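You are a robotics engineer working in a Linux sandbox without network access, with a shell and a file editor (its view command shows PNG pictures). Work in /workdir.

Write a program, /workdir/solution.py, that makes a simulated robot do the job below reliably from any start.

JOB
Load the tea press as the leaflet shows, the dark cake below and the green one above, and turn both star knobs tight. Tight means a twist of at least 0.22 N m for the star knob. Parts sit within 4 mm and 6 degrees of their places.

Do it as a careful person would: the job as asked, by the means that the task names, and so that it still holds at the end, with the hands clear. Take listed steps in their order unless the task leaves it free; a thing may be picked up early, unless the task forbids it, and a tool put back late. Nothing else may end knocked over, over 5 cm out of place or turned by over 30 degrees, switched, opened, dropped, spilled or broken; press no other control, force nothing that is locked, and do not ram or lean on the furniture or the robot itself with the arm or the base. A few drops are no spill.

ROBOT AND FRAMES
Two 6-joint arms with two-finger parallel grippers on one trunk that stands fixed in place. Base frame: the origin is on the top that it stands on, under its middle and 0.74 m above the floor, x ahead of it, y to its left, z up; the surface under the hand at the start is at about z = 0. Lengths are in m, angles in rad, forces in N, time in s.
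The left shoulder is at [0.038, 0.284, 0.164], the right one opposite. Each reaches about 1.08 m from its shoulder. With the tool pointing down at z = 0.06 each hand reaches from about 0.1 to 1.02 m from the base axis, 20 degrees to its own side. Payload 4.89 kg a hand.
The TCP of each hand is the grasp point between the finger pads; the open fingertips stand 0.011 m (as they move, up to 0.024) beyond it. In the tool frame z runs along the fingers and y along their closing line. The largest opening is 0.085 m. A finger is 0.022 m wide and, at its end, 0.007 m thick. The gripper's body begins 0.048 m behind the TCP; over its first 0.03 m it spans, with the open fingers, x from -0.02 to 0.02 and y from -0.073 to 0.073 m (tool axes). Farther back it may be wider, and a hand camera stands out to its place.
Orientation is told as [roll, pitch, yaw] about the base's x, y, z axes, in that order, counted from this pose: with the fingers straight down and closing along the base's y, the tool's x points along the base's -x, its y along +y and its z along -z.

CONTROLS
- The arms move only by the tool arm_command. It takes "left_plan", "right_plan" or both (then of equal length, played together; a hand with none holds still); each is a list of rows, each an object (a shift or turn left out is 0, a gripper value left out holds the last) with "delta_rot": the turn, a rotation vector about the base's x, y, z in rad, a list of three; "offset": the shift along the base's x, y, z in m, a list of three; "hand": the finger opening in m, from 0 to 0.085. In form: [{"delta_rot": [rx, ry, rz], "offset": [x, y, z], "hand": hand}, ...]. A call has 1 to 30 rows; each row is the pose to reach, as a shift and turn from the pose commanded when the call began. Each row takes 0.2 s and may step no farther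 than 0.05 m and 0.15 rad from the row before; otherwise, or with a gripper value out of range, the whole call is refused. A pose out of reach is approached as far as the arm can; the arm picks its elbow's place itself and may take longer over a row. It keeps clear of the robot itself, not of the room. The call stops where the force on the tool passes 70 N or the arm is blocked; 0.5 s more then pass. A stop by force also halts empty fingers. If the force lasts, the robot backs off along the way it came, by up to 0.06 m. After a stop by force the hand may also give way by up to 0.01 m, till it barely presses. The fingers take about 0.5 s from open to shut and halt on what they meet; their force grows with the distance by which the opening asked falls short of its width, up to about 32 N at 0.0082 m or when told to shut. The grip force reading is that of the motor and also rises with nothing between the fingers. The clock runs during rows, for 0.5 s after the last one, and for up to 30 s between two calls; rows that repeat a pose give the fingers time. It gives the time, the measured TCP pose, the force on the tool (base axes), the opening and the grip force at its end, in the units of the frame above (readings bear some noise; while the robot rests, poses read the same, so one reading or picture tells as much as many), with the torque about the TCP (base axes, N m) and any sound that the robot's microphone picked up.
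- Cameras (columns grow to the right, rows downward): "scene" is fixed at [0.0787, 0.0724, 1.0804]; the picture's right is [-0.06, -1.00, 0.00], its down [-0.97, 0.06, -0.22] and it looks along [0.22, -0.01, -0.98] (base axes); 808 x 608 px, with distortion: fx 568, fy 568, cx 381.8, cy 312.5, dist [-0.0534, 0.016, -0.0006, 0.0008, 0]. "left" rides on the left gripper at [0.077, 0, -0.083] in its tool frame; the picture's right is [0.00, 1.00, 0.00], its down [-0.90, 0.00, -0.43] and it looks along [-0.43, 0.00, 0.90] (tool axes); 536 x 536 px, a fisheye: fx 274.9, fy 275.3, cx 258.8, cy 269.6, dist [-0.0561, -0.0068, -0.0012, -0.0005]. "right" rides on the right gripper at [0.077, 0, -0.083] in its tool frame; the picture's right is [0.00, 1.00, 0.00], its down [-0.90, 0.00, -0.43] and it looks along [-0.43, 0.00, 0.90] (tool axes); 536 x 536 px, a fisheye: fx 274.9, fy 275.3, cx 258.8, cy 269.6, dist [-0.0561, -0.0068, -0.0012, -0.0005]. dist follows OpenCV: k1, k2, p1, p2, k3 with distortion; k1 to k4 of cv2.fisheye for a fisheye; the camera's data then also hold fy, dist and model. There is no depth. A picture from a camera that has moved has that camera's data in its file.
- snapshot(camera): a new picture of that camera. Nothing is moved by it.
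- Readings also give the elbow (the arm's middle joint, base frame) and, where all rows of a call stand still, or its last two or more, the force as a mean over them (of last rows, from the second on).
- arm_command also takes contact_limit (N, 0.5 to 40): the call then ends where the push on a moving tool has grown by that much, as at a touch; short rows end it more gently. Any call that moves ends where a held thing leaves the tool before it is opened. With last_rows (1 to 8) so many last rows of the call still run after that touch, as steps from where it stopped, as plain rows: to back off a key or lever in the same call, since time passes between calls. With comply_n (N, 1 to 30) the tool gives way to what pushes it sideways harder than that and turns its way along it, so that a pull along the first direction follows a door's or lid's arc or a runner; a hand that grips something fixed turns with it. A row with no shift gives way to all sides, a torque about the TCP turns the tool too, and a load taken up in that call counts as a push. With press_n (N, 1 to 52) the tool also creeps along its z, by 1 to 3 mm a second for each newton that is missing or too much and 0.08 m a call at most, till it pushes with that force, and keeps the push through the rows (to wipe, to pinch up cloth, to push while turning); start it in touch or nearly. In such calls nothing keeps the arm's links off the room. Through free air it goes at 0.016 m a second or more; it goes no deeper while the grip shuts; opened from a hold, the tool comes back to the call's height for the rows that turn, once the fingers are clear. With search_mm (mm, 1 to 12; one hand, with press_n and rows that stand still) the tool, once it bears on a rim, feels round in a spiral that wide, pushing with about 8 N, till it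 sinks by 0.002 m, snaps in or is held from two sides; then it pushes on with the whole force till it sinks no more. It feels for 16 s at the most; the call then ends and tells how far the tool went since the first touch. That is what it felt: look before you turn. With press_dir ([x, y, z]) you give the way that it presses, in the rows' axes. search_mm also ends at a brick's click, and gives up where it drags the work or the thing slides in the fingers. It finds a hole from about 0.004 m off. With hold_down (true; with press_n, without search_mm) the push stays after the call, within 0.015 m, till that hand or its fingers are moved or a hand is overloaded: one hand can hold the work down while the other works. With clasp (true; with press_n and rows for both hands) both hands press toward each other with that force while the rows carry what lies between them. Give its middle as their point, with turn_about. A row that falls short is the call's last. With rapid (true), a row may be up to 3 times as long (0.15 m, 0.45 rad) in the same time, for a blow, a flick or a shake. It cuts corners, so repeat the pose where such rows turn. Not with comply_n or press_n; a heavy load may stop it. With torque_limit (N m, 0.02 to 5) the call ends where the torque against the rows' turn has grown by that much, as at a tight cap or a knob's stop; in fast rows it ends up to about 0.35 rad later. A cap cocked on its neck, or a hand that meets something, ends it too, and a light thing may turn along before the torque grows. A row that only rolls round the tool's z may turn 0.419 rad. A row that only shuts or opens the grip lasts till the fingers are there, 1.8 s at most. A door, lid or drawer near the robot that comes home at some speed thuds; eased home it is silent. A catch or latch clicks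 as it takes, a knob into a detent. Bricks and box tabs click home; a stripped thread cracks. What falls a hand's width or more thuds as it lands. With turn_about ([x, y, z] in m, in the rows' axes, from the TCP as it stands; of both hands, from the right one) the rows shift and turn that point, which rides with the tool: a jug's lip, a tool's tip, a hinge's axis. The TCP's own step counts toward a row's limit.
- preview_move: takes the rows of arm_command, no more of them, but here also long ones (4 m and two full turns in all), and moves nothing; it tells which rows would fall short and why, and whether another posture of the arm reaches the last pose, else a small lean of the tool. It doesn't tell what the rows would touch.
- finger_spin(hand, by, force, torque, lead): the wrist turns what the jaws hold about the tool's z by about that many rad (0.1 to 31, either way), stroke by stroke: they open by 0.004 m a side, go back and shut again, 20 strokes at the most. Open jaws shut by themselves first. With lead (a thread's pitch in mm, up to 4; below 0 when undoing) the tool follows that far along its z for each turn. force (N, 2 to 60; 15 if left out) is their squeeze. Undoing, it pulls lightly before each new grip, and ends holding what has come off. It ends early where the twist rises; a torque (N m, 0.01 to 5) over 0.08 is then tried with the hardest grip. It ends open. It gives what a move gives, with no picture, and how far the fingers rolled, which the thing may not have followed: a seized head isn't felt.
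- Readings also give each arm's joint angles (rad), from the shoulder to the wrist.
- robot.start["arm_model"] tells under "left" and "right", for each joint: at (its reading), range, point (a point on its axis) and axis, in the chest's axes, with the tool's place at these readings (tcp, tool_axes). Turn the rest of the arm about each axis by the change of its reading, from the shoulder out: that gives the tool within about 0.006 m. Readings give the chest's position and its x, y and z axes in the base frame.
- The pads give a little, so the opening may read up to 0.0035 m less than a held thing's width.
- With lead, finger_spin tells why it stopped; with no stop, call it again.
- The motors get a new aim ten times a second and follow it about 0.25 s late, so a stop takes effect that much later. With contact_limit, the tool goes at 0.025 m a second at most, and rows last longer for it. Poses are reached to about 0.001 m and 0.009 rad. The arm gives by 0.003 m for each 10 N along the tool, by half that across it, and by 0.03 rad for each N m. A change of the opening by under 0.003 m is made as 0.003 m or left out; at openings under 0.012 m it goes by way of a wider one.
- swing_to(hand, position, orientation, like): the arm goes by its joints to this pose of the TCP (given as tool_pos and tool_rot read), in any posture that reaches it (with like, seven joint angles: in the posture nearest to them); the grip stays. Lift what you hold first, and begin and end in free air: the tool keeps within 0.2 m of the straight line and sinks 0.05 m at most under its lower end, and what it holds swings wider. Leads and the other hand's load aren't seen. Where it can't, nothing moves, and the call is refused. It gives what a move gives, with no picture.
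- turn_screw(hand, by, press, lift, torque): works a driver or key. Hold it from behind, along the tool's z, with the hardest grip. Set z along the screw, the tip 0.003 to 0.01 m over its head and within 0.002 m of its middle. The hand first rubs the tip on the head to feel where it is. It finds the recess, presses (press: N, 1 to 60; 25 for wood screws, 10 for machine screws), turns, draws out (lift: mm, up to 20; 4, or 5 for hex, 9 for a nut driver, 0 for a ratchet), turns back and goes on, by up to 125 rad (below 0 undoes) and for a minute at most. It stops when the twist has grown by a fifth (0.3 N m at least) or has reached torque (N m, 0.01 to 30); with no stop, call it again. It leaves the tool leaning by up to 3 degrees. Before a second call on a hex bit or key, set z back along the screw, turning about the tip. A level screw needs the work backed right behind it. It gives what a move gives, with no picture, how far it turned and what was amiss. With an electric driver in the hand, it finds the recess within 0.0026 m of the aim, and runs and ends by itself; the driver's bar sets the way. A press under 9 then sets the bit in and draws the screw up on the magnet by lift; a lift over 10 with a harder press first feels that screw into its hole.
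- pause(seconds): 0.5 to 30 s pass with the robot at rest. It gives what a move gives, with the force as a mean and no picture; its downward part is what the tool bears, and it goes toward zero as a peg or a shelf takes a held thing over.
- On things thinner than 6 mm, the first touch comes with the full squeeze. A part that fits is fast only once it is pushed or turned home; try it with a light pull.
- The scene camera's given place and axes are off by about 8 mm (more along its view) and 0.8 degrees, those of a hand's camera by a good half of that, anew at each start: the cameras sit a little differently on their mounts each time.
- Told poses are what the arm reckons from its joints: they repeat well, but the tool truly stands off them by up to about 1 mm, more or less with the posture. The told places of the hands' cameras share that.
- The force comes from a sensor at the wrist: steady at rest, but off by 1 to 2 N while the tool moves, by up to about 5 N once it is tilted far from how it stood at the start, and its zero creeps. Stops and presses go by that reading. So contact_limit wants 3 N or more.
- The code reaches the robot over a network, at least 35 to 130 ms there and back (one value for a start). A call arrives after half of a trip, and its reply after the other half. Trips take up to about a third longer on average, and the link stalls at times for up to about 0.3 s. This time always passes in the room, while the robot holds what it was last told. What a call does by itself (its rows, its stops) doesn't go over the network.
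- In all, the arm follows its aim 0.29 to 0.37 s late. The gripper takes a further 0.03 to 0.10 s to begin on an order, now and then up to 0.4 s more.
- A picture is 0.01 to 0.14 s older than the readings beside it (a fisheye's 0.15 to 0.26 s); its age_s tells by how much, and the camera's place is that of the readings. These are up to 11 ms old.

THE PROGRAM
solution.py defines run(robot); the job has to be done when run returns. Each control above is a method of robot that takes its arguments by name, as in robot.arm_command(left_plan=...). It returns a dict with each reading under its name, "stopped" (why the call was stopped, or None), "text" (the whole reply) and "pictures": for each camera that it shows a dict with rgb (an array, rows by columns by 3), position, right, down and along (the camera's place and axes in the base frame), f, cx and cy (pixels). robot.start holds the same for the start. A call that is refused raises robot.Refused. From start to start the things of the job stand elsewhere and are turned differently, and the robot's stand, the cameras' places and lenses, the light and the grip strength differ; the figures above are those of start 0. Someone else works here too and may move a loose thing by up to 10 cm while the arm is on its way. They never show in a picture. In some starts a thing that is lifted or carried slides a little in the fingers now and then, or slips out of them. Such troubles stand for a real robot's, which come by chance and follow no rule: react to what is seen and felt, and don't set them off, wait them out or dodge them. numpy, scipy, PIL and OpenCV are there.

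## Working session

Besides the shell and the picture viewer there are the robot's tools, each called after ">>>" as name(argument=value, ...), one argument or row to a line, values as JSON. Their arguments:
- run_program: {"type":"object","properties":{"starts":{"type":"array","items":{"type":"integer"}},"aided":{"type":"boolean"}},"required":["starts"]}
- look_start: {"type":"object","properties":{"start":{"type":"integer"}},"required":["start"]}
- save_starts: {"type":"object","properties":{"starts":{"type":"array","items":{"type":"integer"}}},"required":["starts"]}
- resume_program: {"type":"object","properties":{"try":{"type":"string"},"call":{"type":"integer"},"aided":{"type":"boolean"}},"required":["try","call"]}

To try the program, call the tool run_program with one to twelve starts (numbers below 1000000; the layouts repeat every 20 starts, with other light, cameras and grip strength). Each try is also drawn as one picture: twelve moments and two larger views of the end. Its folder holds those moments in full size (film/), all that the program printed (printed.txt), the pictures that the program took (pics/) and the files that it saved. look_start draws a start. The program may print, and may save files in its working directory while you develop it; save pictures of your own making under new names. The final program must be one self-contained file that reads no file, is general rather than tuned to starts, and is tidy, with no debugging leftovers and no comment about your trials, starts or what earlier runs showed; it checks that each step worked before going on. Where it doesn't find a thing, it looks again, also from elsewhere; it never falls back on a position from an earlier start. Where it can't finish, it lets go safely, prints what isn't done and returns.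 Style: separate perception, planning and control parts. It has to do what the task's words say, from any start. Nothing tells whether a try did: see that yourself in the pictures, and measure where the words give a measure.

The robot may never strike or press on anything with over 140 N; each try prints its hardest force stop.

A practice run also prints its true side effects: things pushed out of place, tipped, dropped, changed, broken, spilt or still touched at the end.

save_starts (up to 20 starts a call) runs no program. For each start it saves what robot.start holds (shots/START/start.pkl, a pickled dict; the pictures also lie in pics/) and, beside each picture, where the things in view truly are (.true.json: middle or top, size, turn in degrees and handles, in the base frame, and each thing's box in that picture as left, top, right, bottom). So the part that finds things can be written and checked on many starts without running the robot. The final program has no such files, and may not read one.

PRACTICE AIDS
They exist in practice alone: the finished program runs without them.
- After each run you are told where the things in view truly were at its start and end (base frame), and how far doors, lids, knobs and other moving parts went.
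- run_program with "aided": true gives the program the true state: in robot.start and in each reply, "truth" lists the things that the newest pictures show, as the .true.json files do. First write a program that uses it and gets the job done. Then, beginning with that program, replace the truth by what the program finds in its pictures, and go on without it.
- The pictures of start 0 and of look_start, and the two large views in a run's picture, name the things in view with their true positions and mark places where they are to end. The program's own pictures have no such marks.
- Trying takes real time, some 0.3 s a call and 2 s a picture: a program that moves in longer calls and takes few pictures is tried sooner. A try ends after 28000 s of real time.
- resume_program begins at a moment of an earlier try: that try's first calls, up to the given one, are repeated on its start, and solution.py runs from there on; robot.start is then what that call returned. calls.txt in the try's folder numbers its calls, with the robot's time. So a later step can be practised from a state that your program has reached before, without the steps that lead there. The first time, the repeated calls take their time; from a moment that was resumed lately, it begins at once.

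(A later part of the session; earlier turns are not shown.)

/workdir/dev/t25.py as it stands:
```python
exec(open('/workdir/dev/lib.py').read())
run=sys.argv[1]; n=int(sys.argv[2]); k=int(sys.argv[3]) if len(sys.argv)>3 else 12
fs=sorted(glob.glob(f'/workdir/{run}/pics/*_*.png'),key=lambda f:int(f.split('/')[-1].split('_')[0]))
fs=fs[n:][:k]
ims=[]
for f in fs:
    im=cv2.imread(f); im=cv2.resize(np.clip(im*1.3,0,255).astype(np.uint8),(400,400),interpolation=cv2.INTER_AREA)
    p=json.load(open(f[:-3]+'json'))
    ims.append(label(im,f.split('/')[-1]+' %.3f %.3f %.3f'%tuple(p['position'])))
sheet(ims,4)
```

>>> run_program(
  starts=[25484,26505,27526,28547,29568,30589,31610,32631,33652,34673,35694,36715],
)

```text
start 25484: the program ran to its end; ended at 1027 s after 639 calls; force stops 0; side effects: none; picture: runs/048_start25484/film.png
truly, at the start (base frame, m): mould ring middle [0.193, 0.361, 0.015], turned -171.0 degrees; dark tea cake middle [0.035, 0.209, 0.009], turned -29.0 degrees; plunger middle [0.426, 0.233, 0.012], turned 127.0 degrees; mould ring middle [0.199, -0.076, 0.015], turned 136.0 degrees; green tea cake middle [0.374, -0.186, 0.009], turned -91.0 degrees; plunger middle [0.363, -0.113, 0.012], turned 79.0 degrees; pressure cap middle [0.292, 0.332, 0.011], turned 109.0 degrees; yoke bar middle [0.163, 0.093, 0.009], turned 65.0 degrees; star knob middle [0.379, -0.368, 0.012], turned -137.0 degrees; star knob middle [0.259, -0.285, 0.012], turned 38.0 degrees; leaflet middle [0.615, 0.125, 0.133], turned -100.0 degrees
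truly, at the end (base frame, m): mould ring middle [0.314, 0.05, 0.072], turned -171.0 degrees; plunger middle [0.314, 0.05, 0.094], turned 127.0 degrees; mould ring middle [0.315, 0.05, 0.031], turned 136.0 degrees; plunger middle [0.314, 0.049, 0.053], turned 56.0 degrees; pressure cap middle [0.314, 0.05, 0.111], turned 110.0 degrees; yoke bar middle [0.314, 0.05, 0.131], turned 90.0 degrees; star knob middle [0.315, 0.115, 0.152], turned 102.0 degrees; star knob middle [0.315, -0.015, 0.152], turned -65.0 degrees; leaflet middle [0.615, 0.125, 0.133], turned -100.0 degrees
Trying again because the star knob slipped from the jaws.
Trying again because the star knob slipped from the jaws.
Trying again because the star knob slipped from the jaws.
The press is loaded; its knobs stand twists of 0.38 and 0.37 N m.

start 26505: the program ran to its end; ended at 772 s after 492 calls; force stops 0; side effects: none; picture: runs/048_start26505/film.png
truly, at the start (base frame, m): mould ring middle [0.199, 0.231, 0.015], turned 38.0 degrees; dark tea cake middle [0.397, 0.398, 0.009], turned -83.0 degrees; plunger middle [0.069, 0.166, 0.012], turned 94.0 degrees; mould ring middle [0.362, -0.127, 0.015], turned 74.0 degrees; green tea cake middle [0.422, -0.03, 0.009], turned 85.0 degrees; plunger middle [0.156, -0.053, 0.012], turned -4.0 degrees; pressure cap middle [0.27, 0.439, 0.011], turned 28.0 degrees; yoke bar middle [0.415, 0.253, 0.009], turned 131.0 degrees; star knob middle [0.171, 0.039, 0.012], turned 29.0 degrees; star knob middle [0.443, -0.301, 0.012], turned -158.0 degrees; leaflet middle [0.603, 0.053, 0.133], turned -90.0 degrees
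truly, at the end (base frame, m): mould ring middle [0.315, 0.1, 0.031], turned 67.0 degrees; plunger middle [0.316, 0.1, 0.094], turned 68.0 degrees; mould ring middle [0.315, 0.1, 0.072], turned 73.0 degrees; plunger middle [0.315, 0.1, 0.053], turned 11.0 degrees; pressure cap middle [0.316, 0.101, 0.111], turned 38.0 degrees; yoke bar middle [0.315, 0.099, 0.131], turned 90.0 degrees; star knob middle [0.315, 0.035, 0.152], turned 176.0 degrees; star knob middle [0.315, 0.165, 0.152], turned -13.0 degrees; leaflet middle [0.603, 0.053, 0.133], turned -90.0 degrees
The press is loaded; its knobs stand twists of 0.41 and 0.42 N m.

start 27526: the program ran to its end; ended at 897 s after 564 calls; force stops 0; side effects: none; picture: runs/048_start27526/film.png
truly, at the start (base frame, m): mould ring middle [0.365, 0.259, 0.015], turned -6.0 degrees; dark tea cake middle [0.569, 0.279, 0.009], turned 176.0 degrees; plunger middle [0.486, 0.049, 0.012], turned 135.0 degrees; mould ring middle [0.211, 0.06, 0.015], turned 178.0 degrees; green tea cake middle [0.29, -0.238, 0.009], turned -70.0 degrees; plunger middle [0.298, -0.13, 0.012], turned -41.0 degrees; pressure cap middle [0.277, 0.258, 0.011], turned -85.0 degrees; yoke bar middle [0.477, 0.16, 0.009], turned -9.0 degrees; star knob middle [0.299, -0.356, 0.012], turned 118.0 degrees; star knob middle [0.468, -0.223, 0.012], turned 54.0 degrees; leaflet middle [0.698, 0.006, 0.133], turned -90.0 degrees
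truly, at the end (base frame, m): mould ring middle [0.365, 0.051, 0.072], turned 38.0 degrees; plunger middle [0.365, 0.051, 0.053], turned 134.0 degrees; mould ring middle [0.365, 0.051, 0.031], turned 163.0 degrees; plunger middle [0.365, 0.051, 0.094], turned -27.0 degrees; pressure cap middle [0.365, 0.051, 0.111], turned -85.0 degrees; yoke bar middle [0.366, 0.05, 0.131], turned -90.0 degrees; star knob middle [0.365, 0.115, 0.152], turned -152.0 degrees; star knob middle [0.365, -0.015, 0.152], turned -65.0 degrees; leaflet middle [0.698, 0.006, 0.133], turned -90.0 degrees
Trying again because the star knob slipped from the jaws.
The press is loaded; its knobs stand twists of 0.49 and 0.37 N m.

start 28547: the program ran to its end; ended at 806 s after 525 calls; force stops 0; side effects: none; picture: runs/048_start28547/film.png
truly, at the start (base frame, m): mould ring middle [0.151, 0.081, 0.015], turned 161.0 degrees; dark tea cake middle [0.507, 0.269, 0.009], turned -31.0 degrees; plunger middle [0.358, 0.147, 0.012], turned -29.0 degrees; mould ring middle [0.405, -0.445, 0.015], turned -154.0 degrees; green tea cake middle [0.24, -0.216, 0.009], turned -127.0 degrees; plunger middle [0.501, -0.05, 0.012], turned 172.0 degrees; pressure cap middle [0.184, 0.273, 0.011], turned -21.0 degrees; yoke bar middle [0.234, -0.07, 0.009], turned -99.0 degrees; star knob middle [0.515, 0.027, 0.012], turned -62.0 degrees; star knob middle [0.323, -0.279, 0.012], turned -84.0 degrees; leaflet middle [0.71, 0.062, 0.133], turned -89.0 degrees
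truly, at the end (base frame, m): mould ring middle [0.366, -0.05, 0.031], turned 144.0 degrees; plunger middle [0.364, -0.051, 0.094], turned -29.0 degrees; mould ring middle [0.365, -0.051, 0.072], turned -170.0 degrees; green tea cake middle [0.365, -0.051, 0.073], turned -101.0 degrees; plunger middle [0.366, -0.051, 0.053], turned 157.0 degrees; pressure cap middle [0.365, -0.051, 0.111], turned -21.0 degrees; yoke bar middle [0.364, -0.05, 0.131], turned -90.0 degrees; star knob middle [0.365, -0.115, 0.152], turned 42.0 degrees; star knob middle [0.365, 0.015, 0.152], turned 39.0 degrees
The press is loaded; its knobs stand twists of 0.39 and 0.37 N m.

start 29568: the program ran to its end; ended at 864 s after 576 calls; force stops 0; side effects: none; picture: runs/048_start29568/film.png
truly, at the start (base frame, m): mould ring middle [0.162, 0.136, 0.015], turned 116.0 degrees; dark tea cake middle [0.362, 0.118, 0.009], turned 68.0 degrees; plunger middle [0.47, -0.22, 0.012], turned 40.0 degrees; mould ring middle [0.22, -0.041, 0.015], turned 40.0 degrees; green tea cake middle [0.327, -0.299, 0.009], turned -24.0 degrees; plunger middle [0.187, -0.141, 0.012], turned 49.0 degrees; pressure cap middle [0.273, 0.243, 0.011], turned 151.0 degrees; yoke bar middle [0.475, 0.011, 0.009], turned 109.0 degrees; star knob middle [0.182, -0.275, 0.012], turned 42.0 degrees; star knob middle [0.486, -0.364, 0.012], turned 14.0 degrees; leaflet middle [0.658, -0.138, 0.133], turned -94.0 degrees
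truly, at the end (base frame, m): mould ring middle [0.365, -0.049, 0.072], turned 102.0 degrees; plunger middle [0.364, -0.049, 0.094], turned 71.0 degrees; mould ring middle [0.365, -0.05, 0.031], turned 55.0 degrees; plunger middle [0.365, -0.049, 0.053], turned 49.0 degrees; pressure cap middle [0.364, -0.049, 0.111], turned 152.0 degrees; yoke bar middle [0.365, -0.05, 0.131], turned 90.0 degrees; star knob middle [0.365, -0.115, 0.152], turned -163.0 degrees; star knob middle [0.365, 0.015, 0.152], turned 41.0 degrees; leaflet middle [0.658, -0.138, 0.133], turned -94.0 degrees
Trying again because the thread did not take the star knob.
Trying again because the thread did not take the star knob.
Trying again because the thread did not take the star knob.
The press is loaded; its knobs stand twists of 0.46 and 0.40 N m.

start 30589: the program ran to its end; ended at 744 s after 451 calls; force stops 0; side effects: none; picture: runs/048_start30589/film.png
truly, at the start (base frame, m): mould ring middle [0.328, 0.218, 0.015], turned -5.0 degrees; dark tea cake middle [0.375, 0.459, 0.009], turned 106.0 degrees; plunger middle [0.133, 0.146, 0.012], turned 172.0 degrees; mould ring middle [0.5, -0.052, 0.015], turned -34.0 degrees; green tea cake middle [0.338, -0.293, 0.009], turned 66.0 degrees; plunger middle [0.375, -0.177, 0.012], turned 173.0 degrees; pressure cap middle [0.229, 0.327, 0.011], turned -139.0 degrees; yoke bar middle [0.245, -0.073, 0.009], turned 81.0 degrees; star knob middle [0.404, 0.193, 0.012], turned -13.0 degrees; star knob middle [0.497, -0.206, 0.012], turned 8.0 degrees; leaflet middle [0.678, 0.062, 0.133], turned -97.0 degrees
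truly, at the end (base frame, m): mould ring middle [0.366, 0.05, 0.072], turned -6.0 degrees; plunger middle [0.366, 0.051, 0.094], turned 172.0 degrees; mould ring middle [0.365, 0.05, 0.031], turned -19.0 degrees; plunger middle [0.366, 0.051, 0.053], turned 172.0 degrees; pressure cap middle [0.365, 0.051, 0.111], turned -135.0 degrees; yoke bar middle [0.365, 0.05, 0.131], turned 90.0 degrees; star knob middle [0.365, -0.015, 0.152], turned -47.0 degrees; star knob middle [0.365, 0.115, 0.152], turned -105.0 degrees; leaflet middle [0.678, 0.062, 0.133], turned -97.0 degrees
The press is loaded; its knobs stand twists of 0.43 and 0.51 N m.

start 31610: the program ran to its end; ended at 721 s after 444 calls; force stops 0; side effects: none; picture: runs/048_start31610/film.png
truly, at the start (base frame, m): mould ring middle [0.41, 0.332, 0.015], turned 151.0 degrees; dark tea cake middle [0.116, 0.129, 0.009], turned -147.0 degrees; plunger middle [0.297, 0.328, 0.012], turned 170.0 degrees; mould ring middle [0.114, -0.121, 0.015], turned 15.0 degrees; green tea cake middle [0.402, -0.227, 0.009], turned -67.0 degrees; plunger middle [0.413, -0.135, 0.012], turned 107.0 degrees; pressure cap middle [0.486, 0.024, 0.011], turned 85.0 degrees; yoke bar middle [0.31, -0.16, 0.009], turned 74.0 degrees; star knob middle [0.396, -0.364, 0.012], turned -102.0 degrees; star knob middle [0.151, -0.031, 0.012], turned -21.0 degrees; leaflet middle [0.656, -0.069, 0.133], turned -88.0 degrees
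truly, at the end (base frame, m): mould ring middle [0.365, 0.05, 0.031], turned 136.0 degrees; plunger middle [0.365, 0.05, 0.094], turned 170.0 degrees; mould ring middle [0.365, 0.051, 0.072], turned 5.0 degrees; plunger middle [0.364, 0.051, 0.053], turned 107.0 degrees; pressure cap middle [0.365, 0.05, 0.111], turned 85.0 degrees; yoke bar middle [0.365, 0.05, 0.131], turned 89.0 degrees; star knob middle [0.365, 0.115, 0.152], turned 136.0 degrees; star knob middle [0.365, -0.015, 0.152], turned -143.0 degrees; leaflet middle [0.656, -0.069, 0.133], turned -88.0 degrees
The press is loaded; its knobs stand twists of 0.63 and 0.36 N m.

start 32631: the program ran to its end; ended at 810 s after 525 calls; force stops 0; side effects: none; picture: runs/048_start32631/film.png
truly, at the start (base frame, m): mould ring middle [0.513, -0.078, 0.015], turned -1.0 degrees; dark tea cake middle [0.378, 0.274, 0.009], turned 52.0 degrees; plunger middle [0.391, 0.143, 0.012], turned 10.0 degrees; mould ring middle [0.479, -0.417, 0.015], turned 70.0 degrees; green tea cake middle [0.225, -0.362, 0.009], turned 55.0 degrees; plunger middle [0.209, -0.073, 0.012], turned 59.0 degrees; pressure cap middle [0.506, 0.299, 0.011], turned -43.0 degrees; yoke bar middle [0.247, 0.144, 0.009], turned -114.0 degrees; star knob middle [0.26, -0.176, 0.012], turned -118.0 degrees; star knob middle [0.395, -0.256, 0.012], turned 4.0 degrees; leaflet middle [0.707, -0.07, 0.133], turned -89.0 degrees
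truly, at the end (base frame, m): mould ring middle [0.365, -0.05, 0.031], turned 22.0 degrees; plunger middle [0.366, -0.051, 0.094], turned -19.0 degrees; mould ring middle [0.365, -0.05, 0.072], turned 40.0 degrees; plunger middle [0.365, -0.049, 0.053], turned 59.0 degrees; pressure cap middle [0.366, -0.05, 0.111], turned 2.0 degrees; yoke bar middle [0.366, -0.05, 0.131], turned -90.0 degrees; star knob middle [0.365, -0.115, 0.152], turned 44.0 degrees; star knob middle [0.365, 0.015, 0.152], turned 11.0 degrees; leaflet middle [0.707, -0.07, 0.133], turned -89.0 degrees
The press is loaded; its knobs stand twists of 0.35 and 0.46 N m.

start 33652: the program ran to its end; ended at 759 s after 501 calls; force stops 0; side effects: none; picture: runs/048_start33652/film.png
truly, at the start (base frame, m): mould ring middle [0.42, 0.13, 0.015], turned 168.0 degrees; dark tea cake middle [0.408, 0.345, 0.009], turned -46.0 degrees; plunger middle [0.098, 0.111, 0.012], turned -23.0 degrees; mould ring middle [0.248, -0.361, 0.015], turned 123.0 degrees; green tea cake middle [0.438, 0.03, 0.009], turned -102.0 degrees; plunger middle [0.344, -0.303, 0.012], turned 84.0 degrees; pressure cap middle [0.282, 0.221, 0.011], turned -51.0 degrees; yoke bar middle [0.15, -0.058, 0.009], turned 127.0 degrees; star knob middle [0.354, -0.211, 0.012], turned 48.0 degrees; star knob middle [0.442, -0.409, 0.012], turned -169.0 degrees; leaflet middle [0.633, -0.109, 0.133], turned -83.0 degrees
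truly, at the end (base frame, m): mould ring middle [0.315, 0.001, 0.031], turned 153.0 degrees; plunger middle [0.315, 0.0, 0.053], turned -12.0 degrees; mould ring middle [0.314, -0.001, 0.072], turned 153.0 degrees; plunger middle [0.314, -0.001, 0.094], turned 84.0 degrees; pressure cap middle [0.315, 0.0, 0.111], turned -81.0 degrees; yoke bar middle [0.315, 0.0, 0.131], turned 90.0 degrees; star knob middle [0.315, -0.065, 0.152], turned -118.0 degrees; star knob middle [0.315, 0.065, 0.152], turned 134.0 degrees; leaflet middle [0.633, -0.109, 0.133], turned -83.0 degrees
The press is loaded; its knobs stand twists of 0.35 and 0.41 N m.

start 34673: the program ran to its end; ended at 897 s after 539 calls; force stops 0; side effects: none; picture: runs/048_start34673/film.png
truly, at the start (base frame, m): mould ring middle [0.356, 0.005, 0.015], turned -143.0 degrees; dark tea cake middle [0.28, 0.362, 0.009], turned 145.0 degrees; plunger middle [0.285, 0.271, 0.012], turned 52.0 degrees; mould ring middle [0.286, -0.116, 0.015], turned -30.0 degrees; green tea cake middle [0.387, -0.245, 0.009], turned 154.0 degrees; plunger middle [0.232, -0.351, 0.012], turned -147.0 degrees; pressure cap middle [0.184, 0.374, 0.011], turned -22.0 degrees; yoke bar middle [0.115, -0.113, 0.009], turned -90.0 degrees; star knob middle [0.11, 0.039, 0.012], turned 61.0 degrees; star knob middle [0.194, -0.209, 0.012], turned -106.0 degrees; leaflet middle [0.553, -0.033, 0.133], turned -96.0 degrees
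truly, at the end (base frame, m): mould ring middle [0.265, 0.051, 0.031], turned 172.0 degrees; mould ring middle [0.265, 0.05, 0.072], turned -45.0 degrees; plunger middle [0.265, 0.05, 0.094], turned -152.0 degrees; pressure cap middle [0.265, 0.051, 0.111], turned -73.0 degrees; yoke bar middle [0.266, 0.05, 0.131], turned -90.0 degrees; star knob middle [0.265, -0.015, 0.152], turned -142.0 degrees; star knob middle [0.265, 0.115, 0.152], turned 170.0 degrees; leaflet middle [0.553, -0.033, 0.133], turned -96.0 degrees
The press is loaded; its knobs stand twists of 0.62 and 0.39 N m.

start 35694: the program ran to its end; ended at 723 s after 479 calls; force stops 0; side effects: none; picture: runs/048_start35694/film.png
truly, at the start (base frame, m): mould ring middle [0.151, 0.245, 0.015], turned 65.0 degrees; dark tea cake middle [0.481, 0.236, 0.009], turned 75.0 degrees; plunger middle [0.473, 0.441, 0.012], turned -155.0 degrees; mould ring middle [0.222, -0.021, 0.015], turned 137.0 degrees; green tea cake middle [0.374, -0.161, 0.009], turned -75.0 degrees; plunger middle [0.516, 0.01, 0.012], turned -27.0 degrees; pressure cap middle [0.339, 0.297, 0.011], turned -34.0 degrees; yoke bar middle [0.189, 0.089, 0.009], turned -24.0 degrees; star knob middle [0.345, -0.352, 0.012], turned 73.0 degrees; star knob middle [0.14, -0.059, 0.012], turned 6.0 degrees; leaflet middle [0.709, 0.113, 0.133], turned -90.0 degrees
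truly, at the end (base frame, m): mould ring middle [0.366, 0.05, 0.072], turned 38.0 degrees; plunger middle [0.365, 0.05, 0.094], turned -130.0 degrees; mould ring middle [0.365, 0.05, 0.031], turned 137.0 degrees; plunger middle [0.366, 0.05, 0.053], turned -12.0 degrees; pressure cap middle [0.365, 0.05, 0.111], turned -79.0 degrees; yoke bar middle [0.366, 0.05, 0.131], turned -90.0 degrees; star knob middle [0.365, 0.115, 0.152], turned -41.0 degrees; star knob middle [0.365, -0.015, 0.152], turned -116.0 degrees; leaflet middle [0.709, 0.113, 0.133], turned -90.0 degrees
The press is loaded; its knobs stand twists of 0.35 and 0.45 N m.

start 36715: the program ran to its end; ended at 855 s after 536 calls; force stops 0; side effects: none; picture: runs/048_start36715/film.png
truly, at the start (base frame, m): mould ring middle [0.125, 0.121, 0.015], turned -19.0 degrees; dark tea cake middle [0.099, 0.034, 0.009], turned 101.0 degrees; plunger middle [0.376, -0.115, 0.012], turned 6.0 degrees; mould ring middle [0.22, -0.314, 0.015], turned -106.0 degrees; green tea cake middle [0.317, -0.264, 0.009], turned 56.0 degrees; plunger middle [0.285, -0.153, 0.012], turned 61.0 degrees; pressure cap middle [0.512, 0.277, 0.011], turned -72.0 degrees; yoke bar middle [0.392, 0.093, 0.009], turned 119.0 degrees; star knob middle [0.148, -0.077, 0.012], turned -158.0 degrees; star knob middle [0.319, -0.441, 0.012], turned -86.0 degrees; leaflet middle [0.587, -0.093, 0.133], turned -86.0 degrees
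truly, at the end (base frame, m): mould ring middle [0.265, 0.001, 0.031], turned -49.0 degrees; plunger middle [0.266, 0.002, 0.094], turned 36.0 degrees; mould ring middle [0.266, 0.001, 0.072], turned -95.0 degrees; plunger middle [0.266, 0.0, 0.053], turned 32.0 degrees; pressure cap middle [0.266, 0.001, 0.111], turned -27.0 degrees; yoke bar middle [0.266, 0.0, 0.131], turned 90.0 degrees; star knob middle [0.265, -0.065, 0.152], turned 102.0 degrees; star knob middle [0.265, 0.065, 0.152], turned 109.0 degrees; leaflet middle [0.587, -0.093, 0.133], turned -86.0 degrees
The press is loaded; its knobs stand twists of 0.41 and 0.55 N m.
```

```bash
cd /workdir && ls runs/048_start29568/pics | grep png | sort -n | tail -28 | tr '\n' ' '; python3 dev/t25.py runs/048_start29568 -20 20; awk 'NR>260{printf "%s:%s:%s ", $1,$2,substr($4,1,1)}' runs/048_start29568/calls.txt
```

```text
266_right.png 275_left.png 282_left.png 286_left.png 304_left.png 307_left.png 310_left.png 313_left.png 316_left.png 324_left.png 327_left.png 345_left.png 348_left.png 351_left.png 355_left.png 358_left.png 363_left.png 366_left.png 410_right.png 418_right.png 422_right.png 437_right.png 441_right.png 444_right.png 447_right.png 450_right.png 455_right.png 458_right.png 261:386.5:a 262:388.8:a 263:389.8:a 264:390.9:a 265:393.6:a 266:393.7:s 267:393.9:p 268:396.0:a 269:396.1:s 270:396.1:p 271:400.0:a 272:400.1:s 273:400.2:p 274:404.0:a 275:404.1:s 276:407.2:p 277:408.9:a 278:409.0:s 279:410.9:a 280:412.2:a 281:413.5:a 282:415.7:a 283:416.8:a 284:418.5:a 285:418.6:s 286:419.5:a 287:423.2:a 288:423.3:s 289:424.6:a 290:425.9:a 291:427.2:a 292:428.5:a 293:432.6:a 294:434.0:a 295:434.8:a 296:435.7:a 297:437.0:a 298:437.0:p 299:437.2:p 300:439.7:a 301:442.0:a 302:443.0:a 303:444.1:a 304:446.8:a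 305:446.8:s 306:447.1:p 307:449.1:a 308:449.2:s 309:449.3:p 310:453.2:a 311:453.2:s 312:453.3:p 313:457.2:a 314:457.2:s 315:460.5:p 316:462.2:a 317:462.2:s 318:464.2:a 319:466.5:a 320:467.6:a 321:468.6:a 322:468.7:s 323:469.8:a 324:473.4:a 325:473.5:s 326:474.9:a 327:476.1:a 328:477.4:a 329:478.9:a 330:482.9:a 331:484.2:a 332:485.1:a 333:486.6:a 334:489.9:a 335:491.2:a 336:492.4:a 337:493.5:a 338:495.2:a 339:498.7:a 340:500.2:a 341:503.6:a 342:504.7:a 343:505.8:a 344:507.4:a 345:510.9:a 346:512.0:a 347:515.5:a 348:516.5:a 349:517.8:a 350:518.9:a 351:520.5:a 352:524.0:a 353:525.1:a 354:528.0:a 355:529.0:a 356:530.1:a 357:532.0:a 358:534.0:a 359:535.6:a 360:542.2:a 361:548.5:a 362:551.1:a 363:551.2:p 364:557.5:a 365:561.2:a 366:561.3:s 367:563.4:a 368:564.6:a 369:565.9:a 370:568.2:a 371:569.2:a 372:570.9:a 373:571.0:s 374:572.0:a 375:578.3:a 376:579.6:a 377:579.6:s 378:581.0:a 379:582.3:a 380:586.4:a 381:587.7:a 382:588.5:a 383:589.4:a 384:590.7:a 385:590.7:p 386:590.9:p 387:593.4:a 388:595.6:a 389:596.7:a 390:597.8:a 391:600.5:a 392:600.5:s 393:600.8:p 394:602.9:a 395:603.0:s 396:603.1:p 397:606.9:a 398:607.0:s 399:607.1:p 400:611.0:a 401:611.0:s 402:614.8:p 403:616.5:a 404:616.5:s 405:618.6:a 406:620.9:a 407:622.0:a 408:623.0:a 409:623.1:s 410:624.1:a 411:627.2:a 412:627.2:s 413:628.6:a 414:629.9:a 415:631.1:a 416:632.5:a 417:636.6:a 418:637.9:a 419:638.8:a 420:639.8:a 421:643.1:a 422:644.4:a 423:645.7:a 424:646.9:a 425:648.0:a 426:649.7:a 427:653.2:a 428:654.3:a 429:657.7:a 430:658.8:a 431:660.1:a 432:661.3:a 433:662.4:a 434:663.5:a 435:667.0:a 436:668.0:a 437:671.5:a 438:672.5:a 439:673.8:a 440:675.1:a 441:676.2:a 442:677.9:a 443:681.3:a 444:682.8:a 445:686.3:a 446:687.4:a 447:688.6:a 448:689.9:a 449:691.0:a 450:692.7:a 451:696.1:a 452:697.2:a 453:699.7:a 454:700.8:a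 455:702.1:a 456:703.1:a 457:704.8:a 458:706.1:a 459:707.6:a 460:708.6:a 461:710.2:a 462:711.3:a 463:712.8:a 464:714.3:a 465:715.3:a 466:716.4:a 467:717.5:a 468:718.8:a 469:720.3:a 470:721.2:a 471:722.5:a 472:723.5:a 473:724.9:a 474:726.4:a 475:727.2:a 476:731.9:a 477:733.2:a 478:734.5:a 479:735.7:a 480:736.8:a 481:738.5:a 482:742.0:a 483:743.0:a 484:745.7:a 485:746.8:a 486:748.0:a 487:749.3:a 488:750.4:a 489:752.0:a 490:754.2:a 491:755.3:a 492:756.4:a 493:762.7:a 494:764.0:a 495:765.2:a 496:766.5:a 497:767.6:a 498:769.3:a 499:772.8:a 500:774.2:a 501:777.7:a 502:778.8:a 503:780.1:a 504:781.4:a 505:782.4:a 506:784.1:a 507:787.6:a 508:788.7:a 509:791.1:a 510:792.2:a 511:793.5:a 512:794.5:a 513:796.2:a 514:797.5:a 515:798.6:a 516:799.8:a 517:800.9:a 518:802.2:a 519:803.5:a 520:804.5:a 521:805.6:a 522:806.5:a 523:807.3:a 524:808.2:a 525:809.1:a 526:810.1:a 527:810.9:a 528:811.8:a 529:812.7:a 530:813.5:a 531:814.4:a 532:815.3:a 533:816.4:a 534:817.4:a 535:819.3:a 536:820.8:a 537:822.0:a 538:823.4:a 539:824.5:a 540:826.1:a 541:827.0:a 542:827.9:a 543:828.8:a 544:829.6:a 545:830.5:a 546:831.4:a 547:832.2:a 548:833.1:a 549:834.0:a 550:834.9:a 551:835.7:a 552:837.1:a 553:838.0:a 554:838.9:a 555:839.9:a 556:841.0:a 557:842.5:a 558:844.0:a 559:845.2:a 560:846.5:a 561:847.6:a 562:849.5:a 563:850.3:a 564:851.2:a 565:852.1:a 566:853.1:a 567:854.2:a 568:855.8:a 569:857.3:a 570:858.4:a 571:859.4:a 572:860.3:a 573:861.4:a 574:862.5:a 575:862.5:p 576:864.0:a 
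```

View /workdir/dev/a.png

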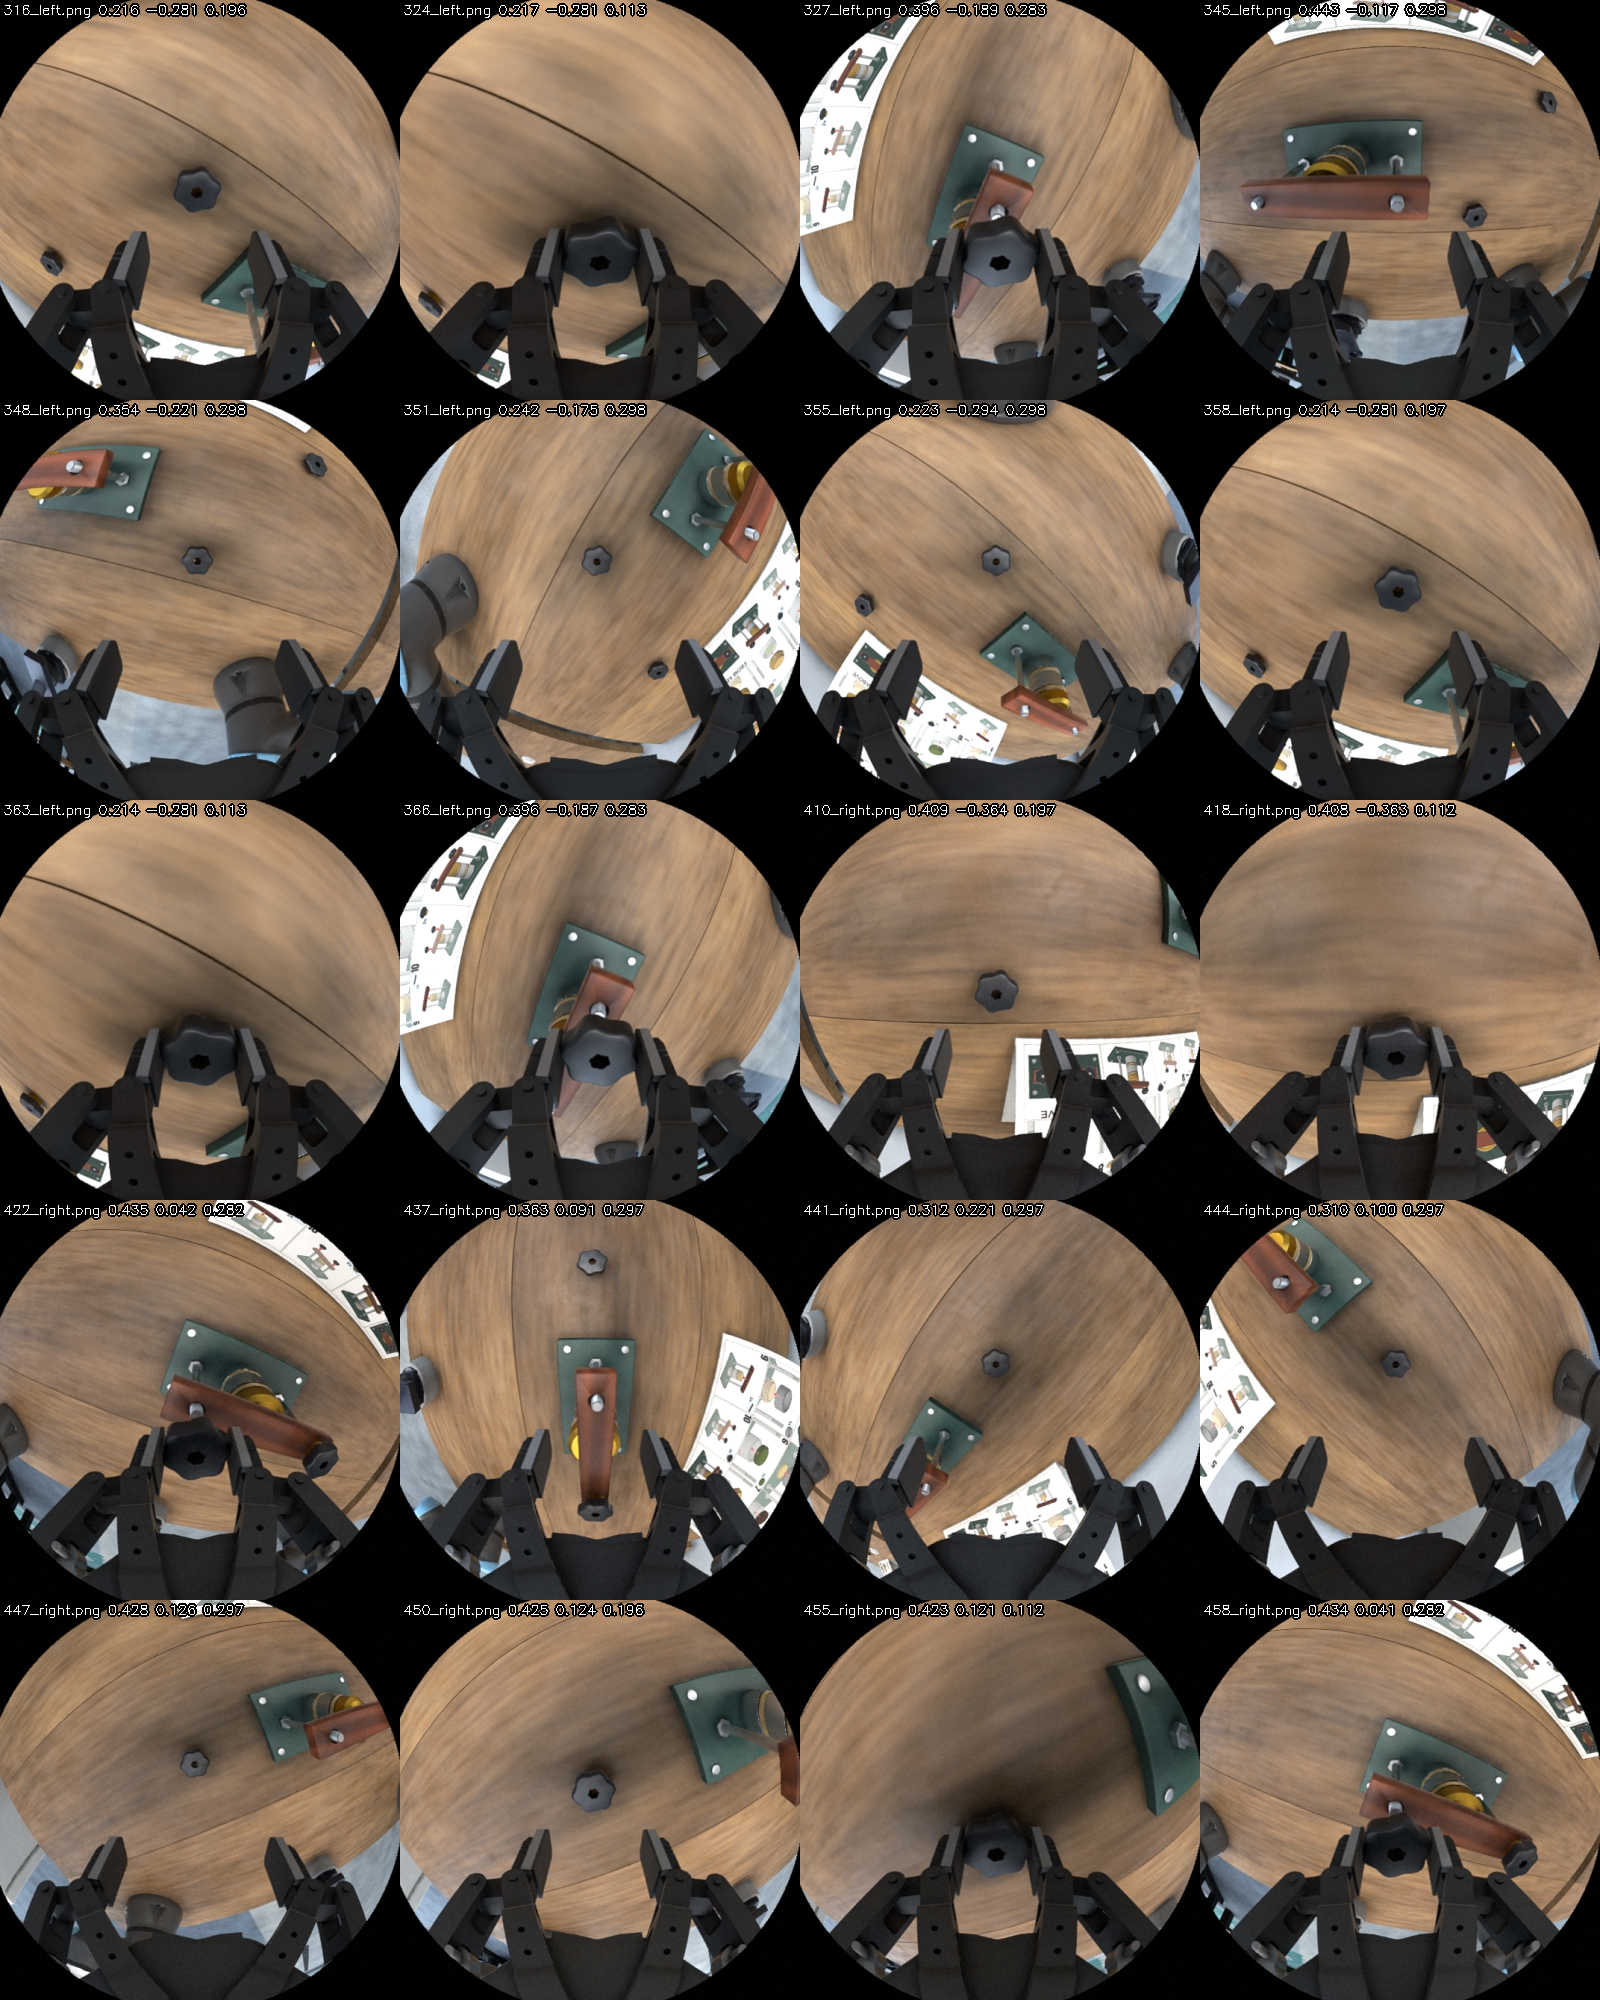

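```bash
cd /workdir && cp solution.py dev/final_v3.py && cat > solution.py <<'EOF'
import numpy as np
def show(tag, r):
    print(tag, r.get("stopped"), *(f"{k[5:]}={r.get(k)}" for k in ("left_tool_pos", "left_tool_rot", "left_force", "left_wrist_torque", "left_opening")), [l for l in r["text"].split("\n") if "sound" in l or "heard" in l], [(t["centre"], t["tilt"], t["yaw"]) for t in r.get("truth") or [] if t["name"] == "star knob" and t["centre"][2] > 0.1])
def run(robot):
    def go(tag, rows, **k):
        r = robot.arm_command(left_plan=rows, **k); show(tag, r); return r
    show("start", robot.start)
    for n in range(10):
        go("roll", [{"delta_rot": [0, 0, -0.25]}, {"delta_rot": [0, 0, -0.5]}], press_n=4.0, torque_limit=0.3)
    go("pull", [{"offset": [0, 0, 0.005]}] * 3)
    go("back", [{"offset": [0, 0, -0.004]}])
EOF
```

```text
(no output)
```

>>> resume_program(
  try="048_start29568",
  call=292,
  aided=true,
)

```text
start 29568: the program ran to its end; ended at 442 s after 12 calls; force stops 0; side effects: press knob is still touched; picture: runs/049_start29568/film.png
truly, at the start (base frame, m): mould ring middle [0.162, 0.136, 0.015], turned 116.0 degrees; dark tea cake middle [0.362, 0.118, 0.009], turned 68.0 degrees; plunger middle [0.47, -0.22, 0.012], turned 40.0 degrees; mould ring middle [0.22, -0.041, 0.015], turned 40.0 degrees; green tea cake middle [0.327, -0.299, 0.009], turned -24.0 degrees; plunger middle [0.187, -0.141, 0.012], turned 49.0 degrees; pressure cap middle [0.273, 0.243, 0.011], turned 151.0 degrees; yoke bar middle [0.475, 0.011, 0.009], turned 109.0 degrees; star knob middle [0.182, -0.275, 0.012], turned 42.0 degrees; star knob middle [0.486, -0.364, 0.012], turned 14.0 degrees; leaflet middle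 [0.658, -0.138, 0.133], turned -94.0 degrees
truly, at the end (base frame, m): mould ring middle [0.364, -0.049, 0.072], turned 102.0 degrees; dark tea cake middle [0.365, -0.049, 0.032], turned 67.0 degrees; plunger middle [0.363, -0.05, 0.094], turned 70.0 degrees; mould ring middle [0.365, -0.05, 0.031], turned 55.0 degrees; green tea cake middle [0.365, -0.051, 0.073], turned -70.0 degrees; plunger middle [0.365, -0.049, 0.053], turned 49.0 degrees; pressure cap middle [0.363, -0.05, 0.111], turned 151.0 degrees; yoke bar middle [0.364, -0.05, 0.131], turned 90.0 degrees; star knob middle [0.365, -0.115, 0.161], turned 82.0 degrees; star knob middle [0.486, -0.364, 0.012], turned 14.0 degrees; leaflet middle [0.658, -0.138, 0.133], turned -94.0 degrees
s asked; the commanded pose now lies on the row's line, as far along as the tool got tool_pos=[0.3657, -0.1158, 0.1792] tool_rot=[0.002, 0.0, 1.969] force=[0.9, 0.0, 0.1] wrist_torque=[0.04, 0.13, 0.01] opening=0.0396 [] [([0.365, -0.115, 0.162], 4, 8.0)]
roll None tool_pos=[0.3653, -0.1159, 0.1791] tool_rot=[0.002, 0.005, 1.471] force=[-0.3, 0.8, 5.4] wrist_torque=[-0.03, 0.15, 0.02] opening=0.0396 [] [([0.365, -0.115, 0.162], 4, -21.0)]
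roll None tool_pos=[0.3649, -0.1158, 0.1789] tool_rot=[0.007, 0.003, 0.967] force=[-2.8, 1.8, 2.9] wrist_torque=[0.11, 0.23, 0.03] opening=0.0396 [] [([0.365, -0.115, 0.162], 4, -49.0)]
roll None tool_pos=[0.3646, -0.1155, 0.1788] tool_rot=[0.007, 0.008, 0.464] force=[-2.0, 2.2, 2.8] wrist_torque=[0.13, 0.38, 0.01] opening=0.0396 [] [([0.365, -0.115, 0.161], 4, -78.0)]
roll None tool_pos=[0.3646, -0.1152, 0.1788] tool_rot=[0.005, 0.009, -0.033] force=[-5.3, 6.9, 4.0] wrist_torque=[0.23, 0.29, 0.01] opening=0.0396 [] [([0.365, -0.115, 0.161], 3, -107.0)]
roll None tool_pos=[0.3648, -0.1148, 0.1787] tool_rot=[0.007, 0.014, -0.532] force=[-4.4, 6.8, 3.1] wrist_torque=[0.28, 0.33, 0.03] opening=0.0396 [] [([0.365, -0.115, 0.161], 3, -135.0)]
roll None tool_pos=[0.3651, -0.1145, 0.1788] tool_rot=[-0.002, 0.016, -1.035] force=[-3.9, 6.8, 4.1] wrist_torque=[0.32, 0.29, 0.03] opening=0.0396 [] [([0.365, -0.115, 0.161], 3, -164.0)]
roll None tool_pos=[0.3653, -0.1144, 0.1788] tool_rot=[0.003, 0.015, -1.53] force=[-1.3, 7.7, 3.1] wrist_torque=[0.33, 0.2, 0.02] opening=0.0396 [] [([0.365, -0.115, 0.161], 3, 168.0)]
roll None tool_pos=[0.3659, -0.1146, 0.1786] tool_rot=[-0.004, 0.014, -2.035] force=[-1.3, 7.0, 3.6] wrist_torque=[0.38, 0.19, 0.02] opening=0.0396 [] [([0.365, -0.115, 0.161], 3, 139.0)]
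roll None tool_pos=[0.3662, -0.115, 0.1787] tool_rot=[-0.005, 0.012, -2.533] force=[1.5, 5.0, 3.1] wrist_torque=[0.23, 0.08, 0.02] opening=0.0396 [] [([0.366, -0.115, 0.161], 3, 110.0)]
roll None tool_pos=[0.3664, -0.1153, 0.1788] tool_rot=[-0.003, 0.003, -3.035] force=[1.1, 2.9, 4.6] wrist_torque=[0.17, 0.06, 0.01] opening=0.0396 [] [([0.366, -0.115, 0.162], 4, 81.0)]
pull None tool_pos=[0.366, -0.1161, 0.1818] tool_rot=[-0.001, -0.002, -3.035] force=[1.2, -0.7, -0.4] wrist_torque=[0.1, 0.15, 0.0] opening=0.0396 [] [([0.365, -0.116, 0.164], 4, 81.0)]
back None tool_pos=[0.3656, -0.1151, 0.1782] tool_rot=[-0.001, -0.002, -3.035] force=[0.3, 2.5, -0.9] wrist_torque=[0.07, 0.18, -0.02] opening=0.0396 [] [([0.365, -0.115, 0.161], 0, 82.0)]
```

```bash
cd /workdir && cat > solution.py <<'EOF'
import numpy as np
def show(tag, r):
    print(tag, (r.get("stopped") or "")[:20], *(f"{k[5:]}={r.get(k)}" for k in ("left_tool_pos", "left_tool_rot", "left_force", "left_opening", "left_grip_force")), [(t["centre"], t["tilt"], t["yaw"]) for t in r.get("truth") or [] if t["name"] == "star knob" and t["centre"][0] < 0.45])
def run(robot):
    def go(tag, rows, **k):
        r = robot.arm_command(left_plan=rows, **k); show(tag, r); return r
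    show("start", robot.start)
    for mode in (2, 1, 2, 1):
        if mode == 2: go("near", [{"hand": 0.043}])
        go("shut", [{"hand": 0.0}])
        go("lift", [{"offset": [0, 0, 0.045]}] * 3)
        go("down", [{"offset": [0, 0, -0.045]}] * 3)
        go("open", [{"hand": 0.056}])
EOF
```

```text
(no output)
```

>>> resume_program(
  try="048_start29568",
  call=282,
  aided=true,
)

```text
start 29568: the program ran to its end; ended at 438 s after 18 calls; force stops 0; side effects: none; picture: runs/050_start29568/film.png
truly, at the start (base frame, m): mould ring middle [0.162, 0.136, 0.015], turned 116.0 degrees; dark tea cake middle [0.362, 0.118, 0.009], turned 68.0 degrees; plunger middle [0.47, -0.22, 0.012], turned 40.0 degrees; mould ring middle [0.22, -0.041, 0.015], turned 40.0 degrees; green tea cake middle [0.327, -0.299, 0.009], turned -24.0 degrees; plunger middle [0.187, -0.141, 0.012], turned 49.0 degrees; pressure cap middle [0.273, 0.243, 0.011], turned 151.0 degrees; yoke bar middle [0.475, 0.011, 0.009], turned 109.0 degrees; star knob middle [0.182, -0.275, 0.012], turned 42.0 degrees; star knob middle [0.486, -0.364, 0.012], turned 14.0 degrees; leaflet middle [0.658, -0.138, 0.133], turned -94.0 degrees
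truly, at the end (base frame, m): mould ring middle [0.364, -0.049, 0.072], turned 102.0 degrees; dark tea cake middle [0.365, -0.049, 0.032], turned 67.0 degrees; plunger middle [0.363, -0.05, 0.094], turned 70.0 degrees; mould ring middle [0.365, -0.05, 0.031], turned 55.0 degrees; green tea cake middle [0.365, -0.051, 0.073], turned -70.0 degrees; plunger middle [0.365, -0.049, 0.053], turned 49.0 degrees; pressure cap middle [0.363, -0.05, 0.111], turned 151.0 degrees; yoke bar middle [0.364, -0.05, 0.131], turned 90.0 degrees; star knob middle [0.282, -0.242, 0.012], turned -75.0 degrees; star knob middle [0.486, -0.364, 0.012], turned 14.0 degrees; leaflet middle [0.658, -0.138, 0.133], turned -94.0 degrees
ning=0.0396 grip_force=39.1 [([0.282, -0.241, 0.057], 0, -75.0)]
down  tool_pos=[0.2824, -0.2419, 0.0295] tool_rot=[0.0, 0.005, 0.529] force=[1.1, -1.1, -0.1] opening=0.0396 grip_force=38.7 [([0.282, -0.242, 0.012], 0, -75.0)]
open  tool_pos=[0.2825, -0.2419, 0.0295] tool_rot=[0.0, 0.005, 0.529] force=[1.2, -0.7, -0.1] opening=0.0562 grip_force=0.1 [([0.282, -0.242, 0.012], 0, -75.0)]
shut  tool_pos=[0.2825, -0.2419, 0.0297] tool_rot=[0.002, 0.003, 0.529] force=[0.5, -0.3, -0.8] opening=0.0396 grip_force=38.7 [([0.282, -0.242, 0.012], 0, -75.0)]
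lift  tool_pos=[0.2823, -0.2418, 0.0746] tool_rot=[0.002, 0.003, 0.529] force=[1.0, -0.2, -0.8] opening=0.0396 grip_force=38.8 [([0.282, -0.242, 0.057], 0, -75.0)]
down  tool_pos=[0.2821, -0.2416, 0.0297] tool_rot=[0.002, 0.003, 0.529] force=[1.0, 0.1, 0.0] opening=0.0396 grip_force=39.0 [([0.282, -0.242, 0.012], 0, -75.0)]
open  tool_pos=[0.2821, -0.2416, 0.0297] tool_rot=[0.002, 0.003, 0.529] force=[1.2, 0.0, -0.3] opening=0.0562 grip_force=0.0 [([0.282, -0.242, 0.012], 0, -75.0)]
near  tool_pos=[0.282, -0.2416, 0.0297] tool_rot=[0.002, 0.003, 0.529] force=[1.2, 0.1, -0.3] opening=0.0433 grip_force=0.1 [([0.282, -0.242, 0.012], 0, -75.0)]
shut  tool_pos=[0.282, -0.2416, 0.0298] tool_rot=[0.002, 0.003, 0.529] force=[0.9, 0.1, 0.0] opening=0.0396 grip_force=38.9 [([0.282, -0.242, 0.012], 0, -75.0)]
lift  tool_pos=[0.2817, -0.2414, 0.0742] tool_rot=[0.002, 0.003, 0.529] force=[0.8, 0.2, -0.8] opening=0.0396 grip_force=38.7 [([0.282, -0.241, 0.057], 0, -75.0)]
down  tool_pos=[0.2821, -0.2422, 0.0296] tool_rot=[0.002, 0.003, 0.529] force=[1.8, -0.3, -0.3] opening=0.0396 grip_force=38.1 [([0.282, -0.242, 0.012], 0, -75.0)]
open  tool_pos=[0.2821, -0.2422, 0.0296] tool_rot=[0.002, 0.003, 0.531] force=[1.6, -0.4, -0.3] opening=0.0562 grip_force=0.0 [([0.282, -0.242, 0.012], 0, -75.0)]
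shut  tool_pos=[0.2821, -0.2422, 0.0298] tool_rot=[0.002, 0.003, 0.531] force=[0.7, -0.9, 0.0] opening=0.0396 grip_force=38.8 [([0.282, -0.242, 0.012], 0, -75.0)]
lift  tool_pos=[0.2821, -0.2417, 0.0747] tool_rot=[0.002, 0.003, 0.531] force=[0.7, -1.2, -0.7] opening=0.0396 grip_force=38.7 [([0.282, -0.242, 0.057], 0, -75.0)]
down  tool_pos=[0.2823, -0.2422, 0.0299] tool_rot=[0.0, 0.003, 0.531] force=[1.0, -1.0, 1.8] opening=0.0396 grip_force=38.9 [([0.282, -0.242, 0.012], 0, -75.0)]
open  tool_pos=[0.2821, -0.2418, 0.0295] tool_rot=[0.0, 0.003, 0.531] force=[0.5, -0.4, 0.0] opening=0.0562 grip_force=0.1 [([0.282, -0.242, 0.012], 0, -75.0)]
```

```bash
cd /workdir && head -5 runs/050_start29568/printed.txt; head -2 runs/049_start29568/printed.txt; cat > solution.py <<'EOF'
import numpy as np
def show(tag, r):
    print(tag, (r.get("stopped") or "")[:20], *(f"{k[5:]}={r.get(k)}" for k in ("left_tool_pos", "left_tool_rot", "left_force", "left_opening")), [(t["centre"], t["tilt"], t["yaw"]) for t in r.get("truth") or [] if t["name"] == "star knob" and t["centre"][0] < 0.45])
def run(robot):
    def go(tag, rows, **k):
        r = robot.arm_command(left_plan=rows, **k); show(tag, r); return r
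    show("start", robot.start)
    print([t for t in robot.start["truth"] if t["name"] == "star knob"])
    for n in range(9):
        r = go("down", [{"offset": [0, 0, -0.001]}] * 2)
        if r["left_force"][2] > 6: break
EOF
```

```text
start  tool_pos=[0.2821, -0.2421, 0.0295] tool_rot=[0.005, -0.002, 0.529] force=[1.3, -0.2, -0.7] opening=0.0562 grip_force=0.1 [([0.281, -0.24, 0.012], 0, -75.0)]
near  tool_pos=[0.2821, -0.242, 0.0295] tool_rot=[0.0, 0.005, 0.529] force=[1.8, 0.0, 0.2] opening=0.0433 grip_force=0.0 [([0.281, -0.241, 0.012], 0, -75.0)]
shut  tool_pos=[0.2821, -0.242, 0.0296] tool_rot=[0.0, 0.005, 0.529] force=[1.6, 0.1, 0.3] opening=0.0396 grip_force=38.4 [([0.282, -0.242, 0.012], 0, -75.0)]
lift  tool_pos=[0.2819, -0.2413, 0.0745] tool_rot=[0.0, 0.005, 0.529] force=[1.0, -0.2, -0.6] opening=0.0396 grip_force=39.1 [([0.282, -0.241, 0.057], 0, -75.0)]
down  tool_pos=[0.2824, -0.2419, 0.0295] tool_rot=[0.0, 0.005, 0.529] force=[1.1, -1.1, -0.1] opening=0.0396 grip_force=38.7 [([0.282, -0.242, 0.012], 0, -75.0)]
start stopped in row 3 (left hand): the force on the tool changed by as much as was asked; the commanded pose now lies on the row's line, as far along as the tool got tool_pos=[0.3657, -0.1158, 0.1792] tool_rot=[0.002, 0.0, 1.969] force=[0.9, 0.0, 0.1] wrist_torque=[0.04, 0.13, 0.01] opening=0.0396 [] [([0.365, -0.115, 0.162], 4, 8.0)]
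roll None tool_pos=[0.3653, -0.1159, 0.1791] tool_rot=[0.002, 0.005, 1.471] force=[-0.3, 0.8, 5.4] wrist_torque=[-0.03, 0.15, 0.02] opening=0.0396 [] [([0.365, -0.115, 0.162], 4, -21.0)]
```

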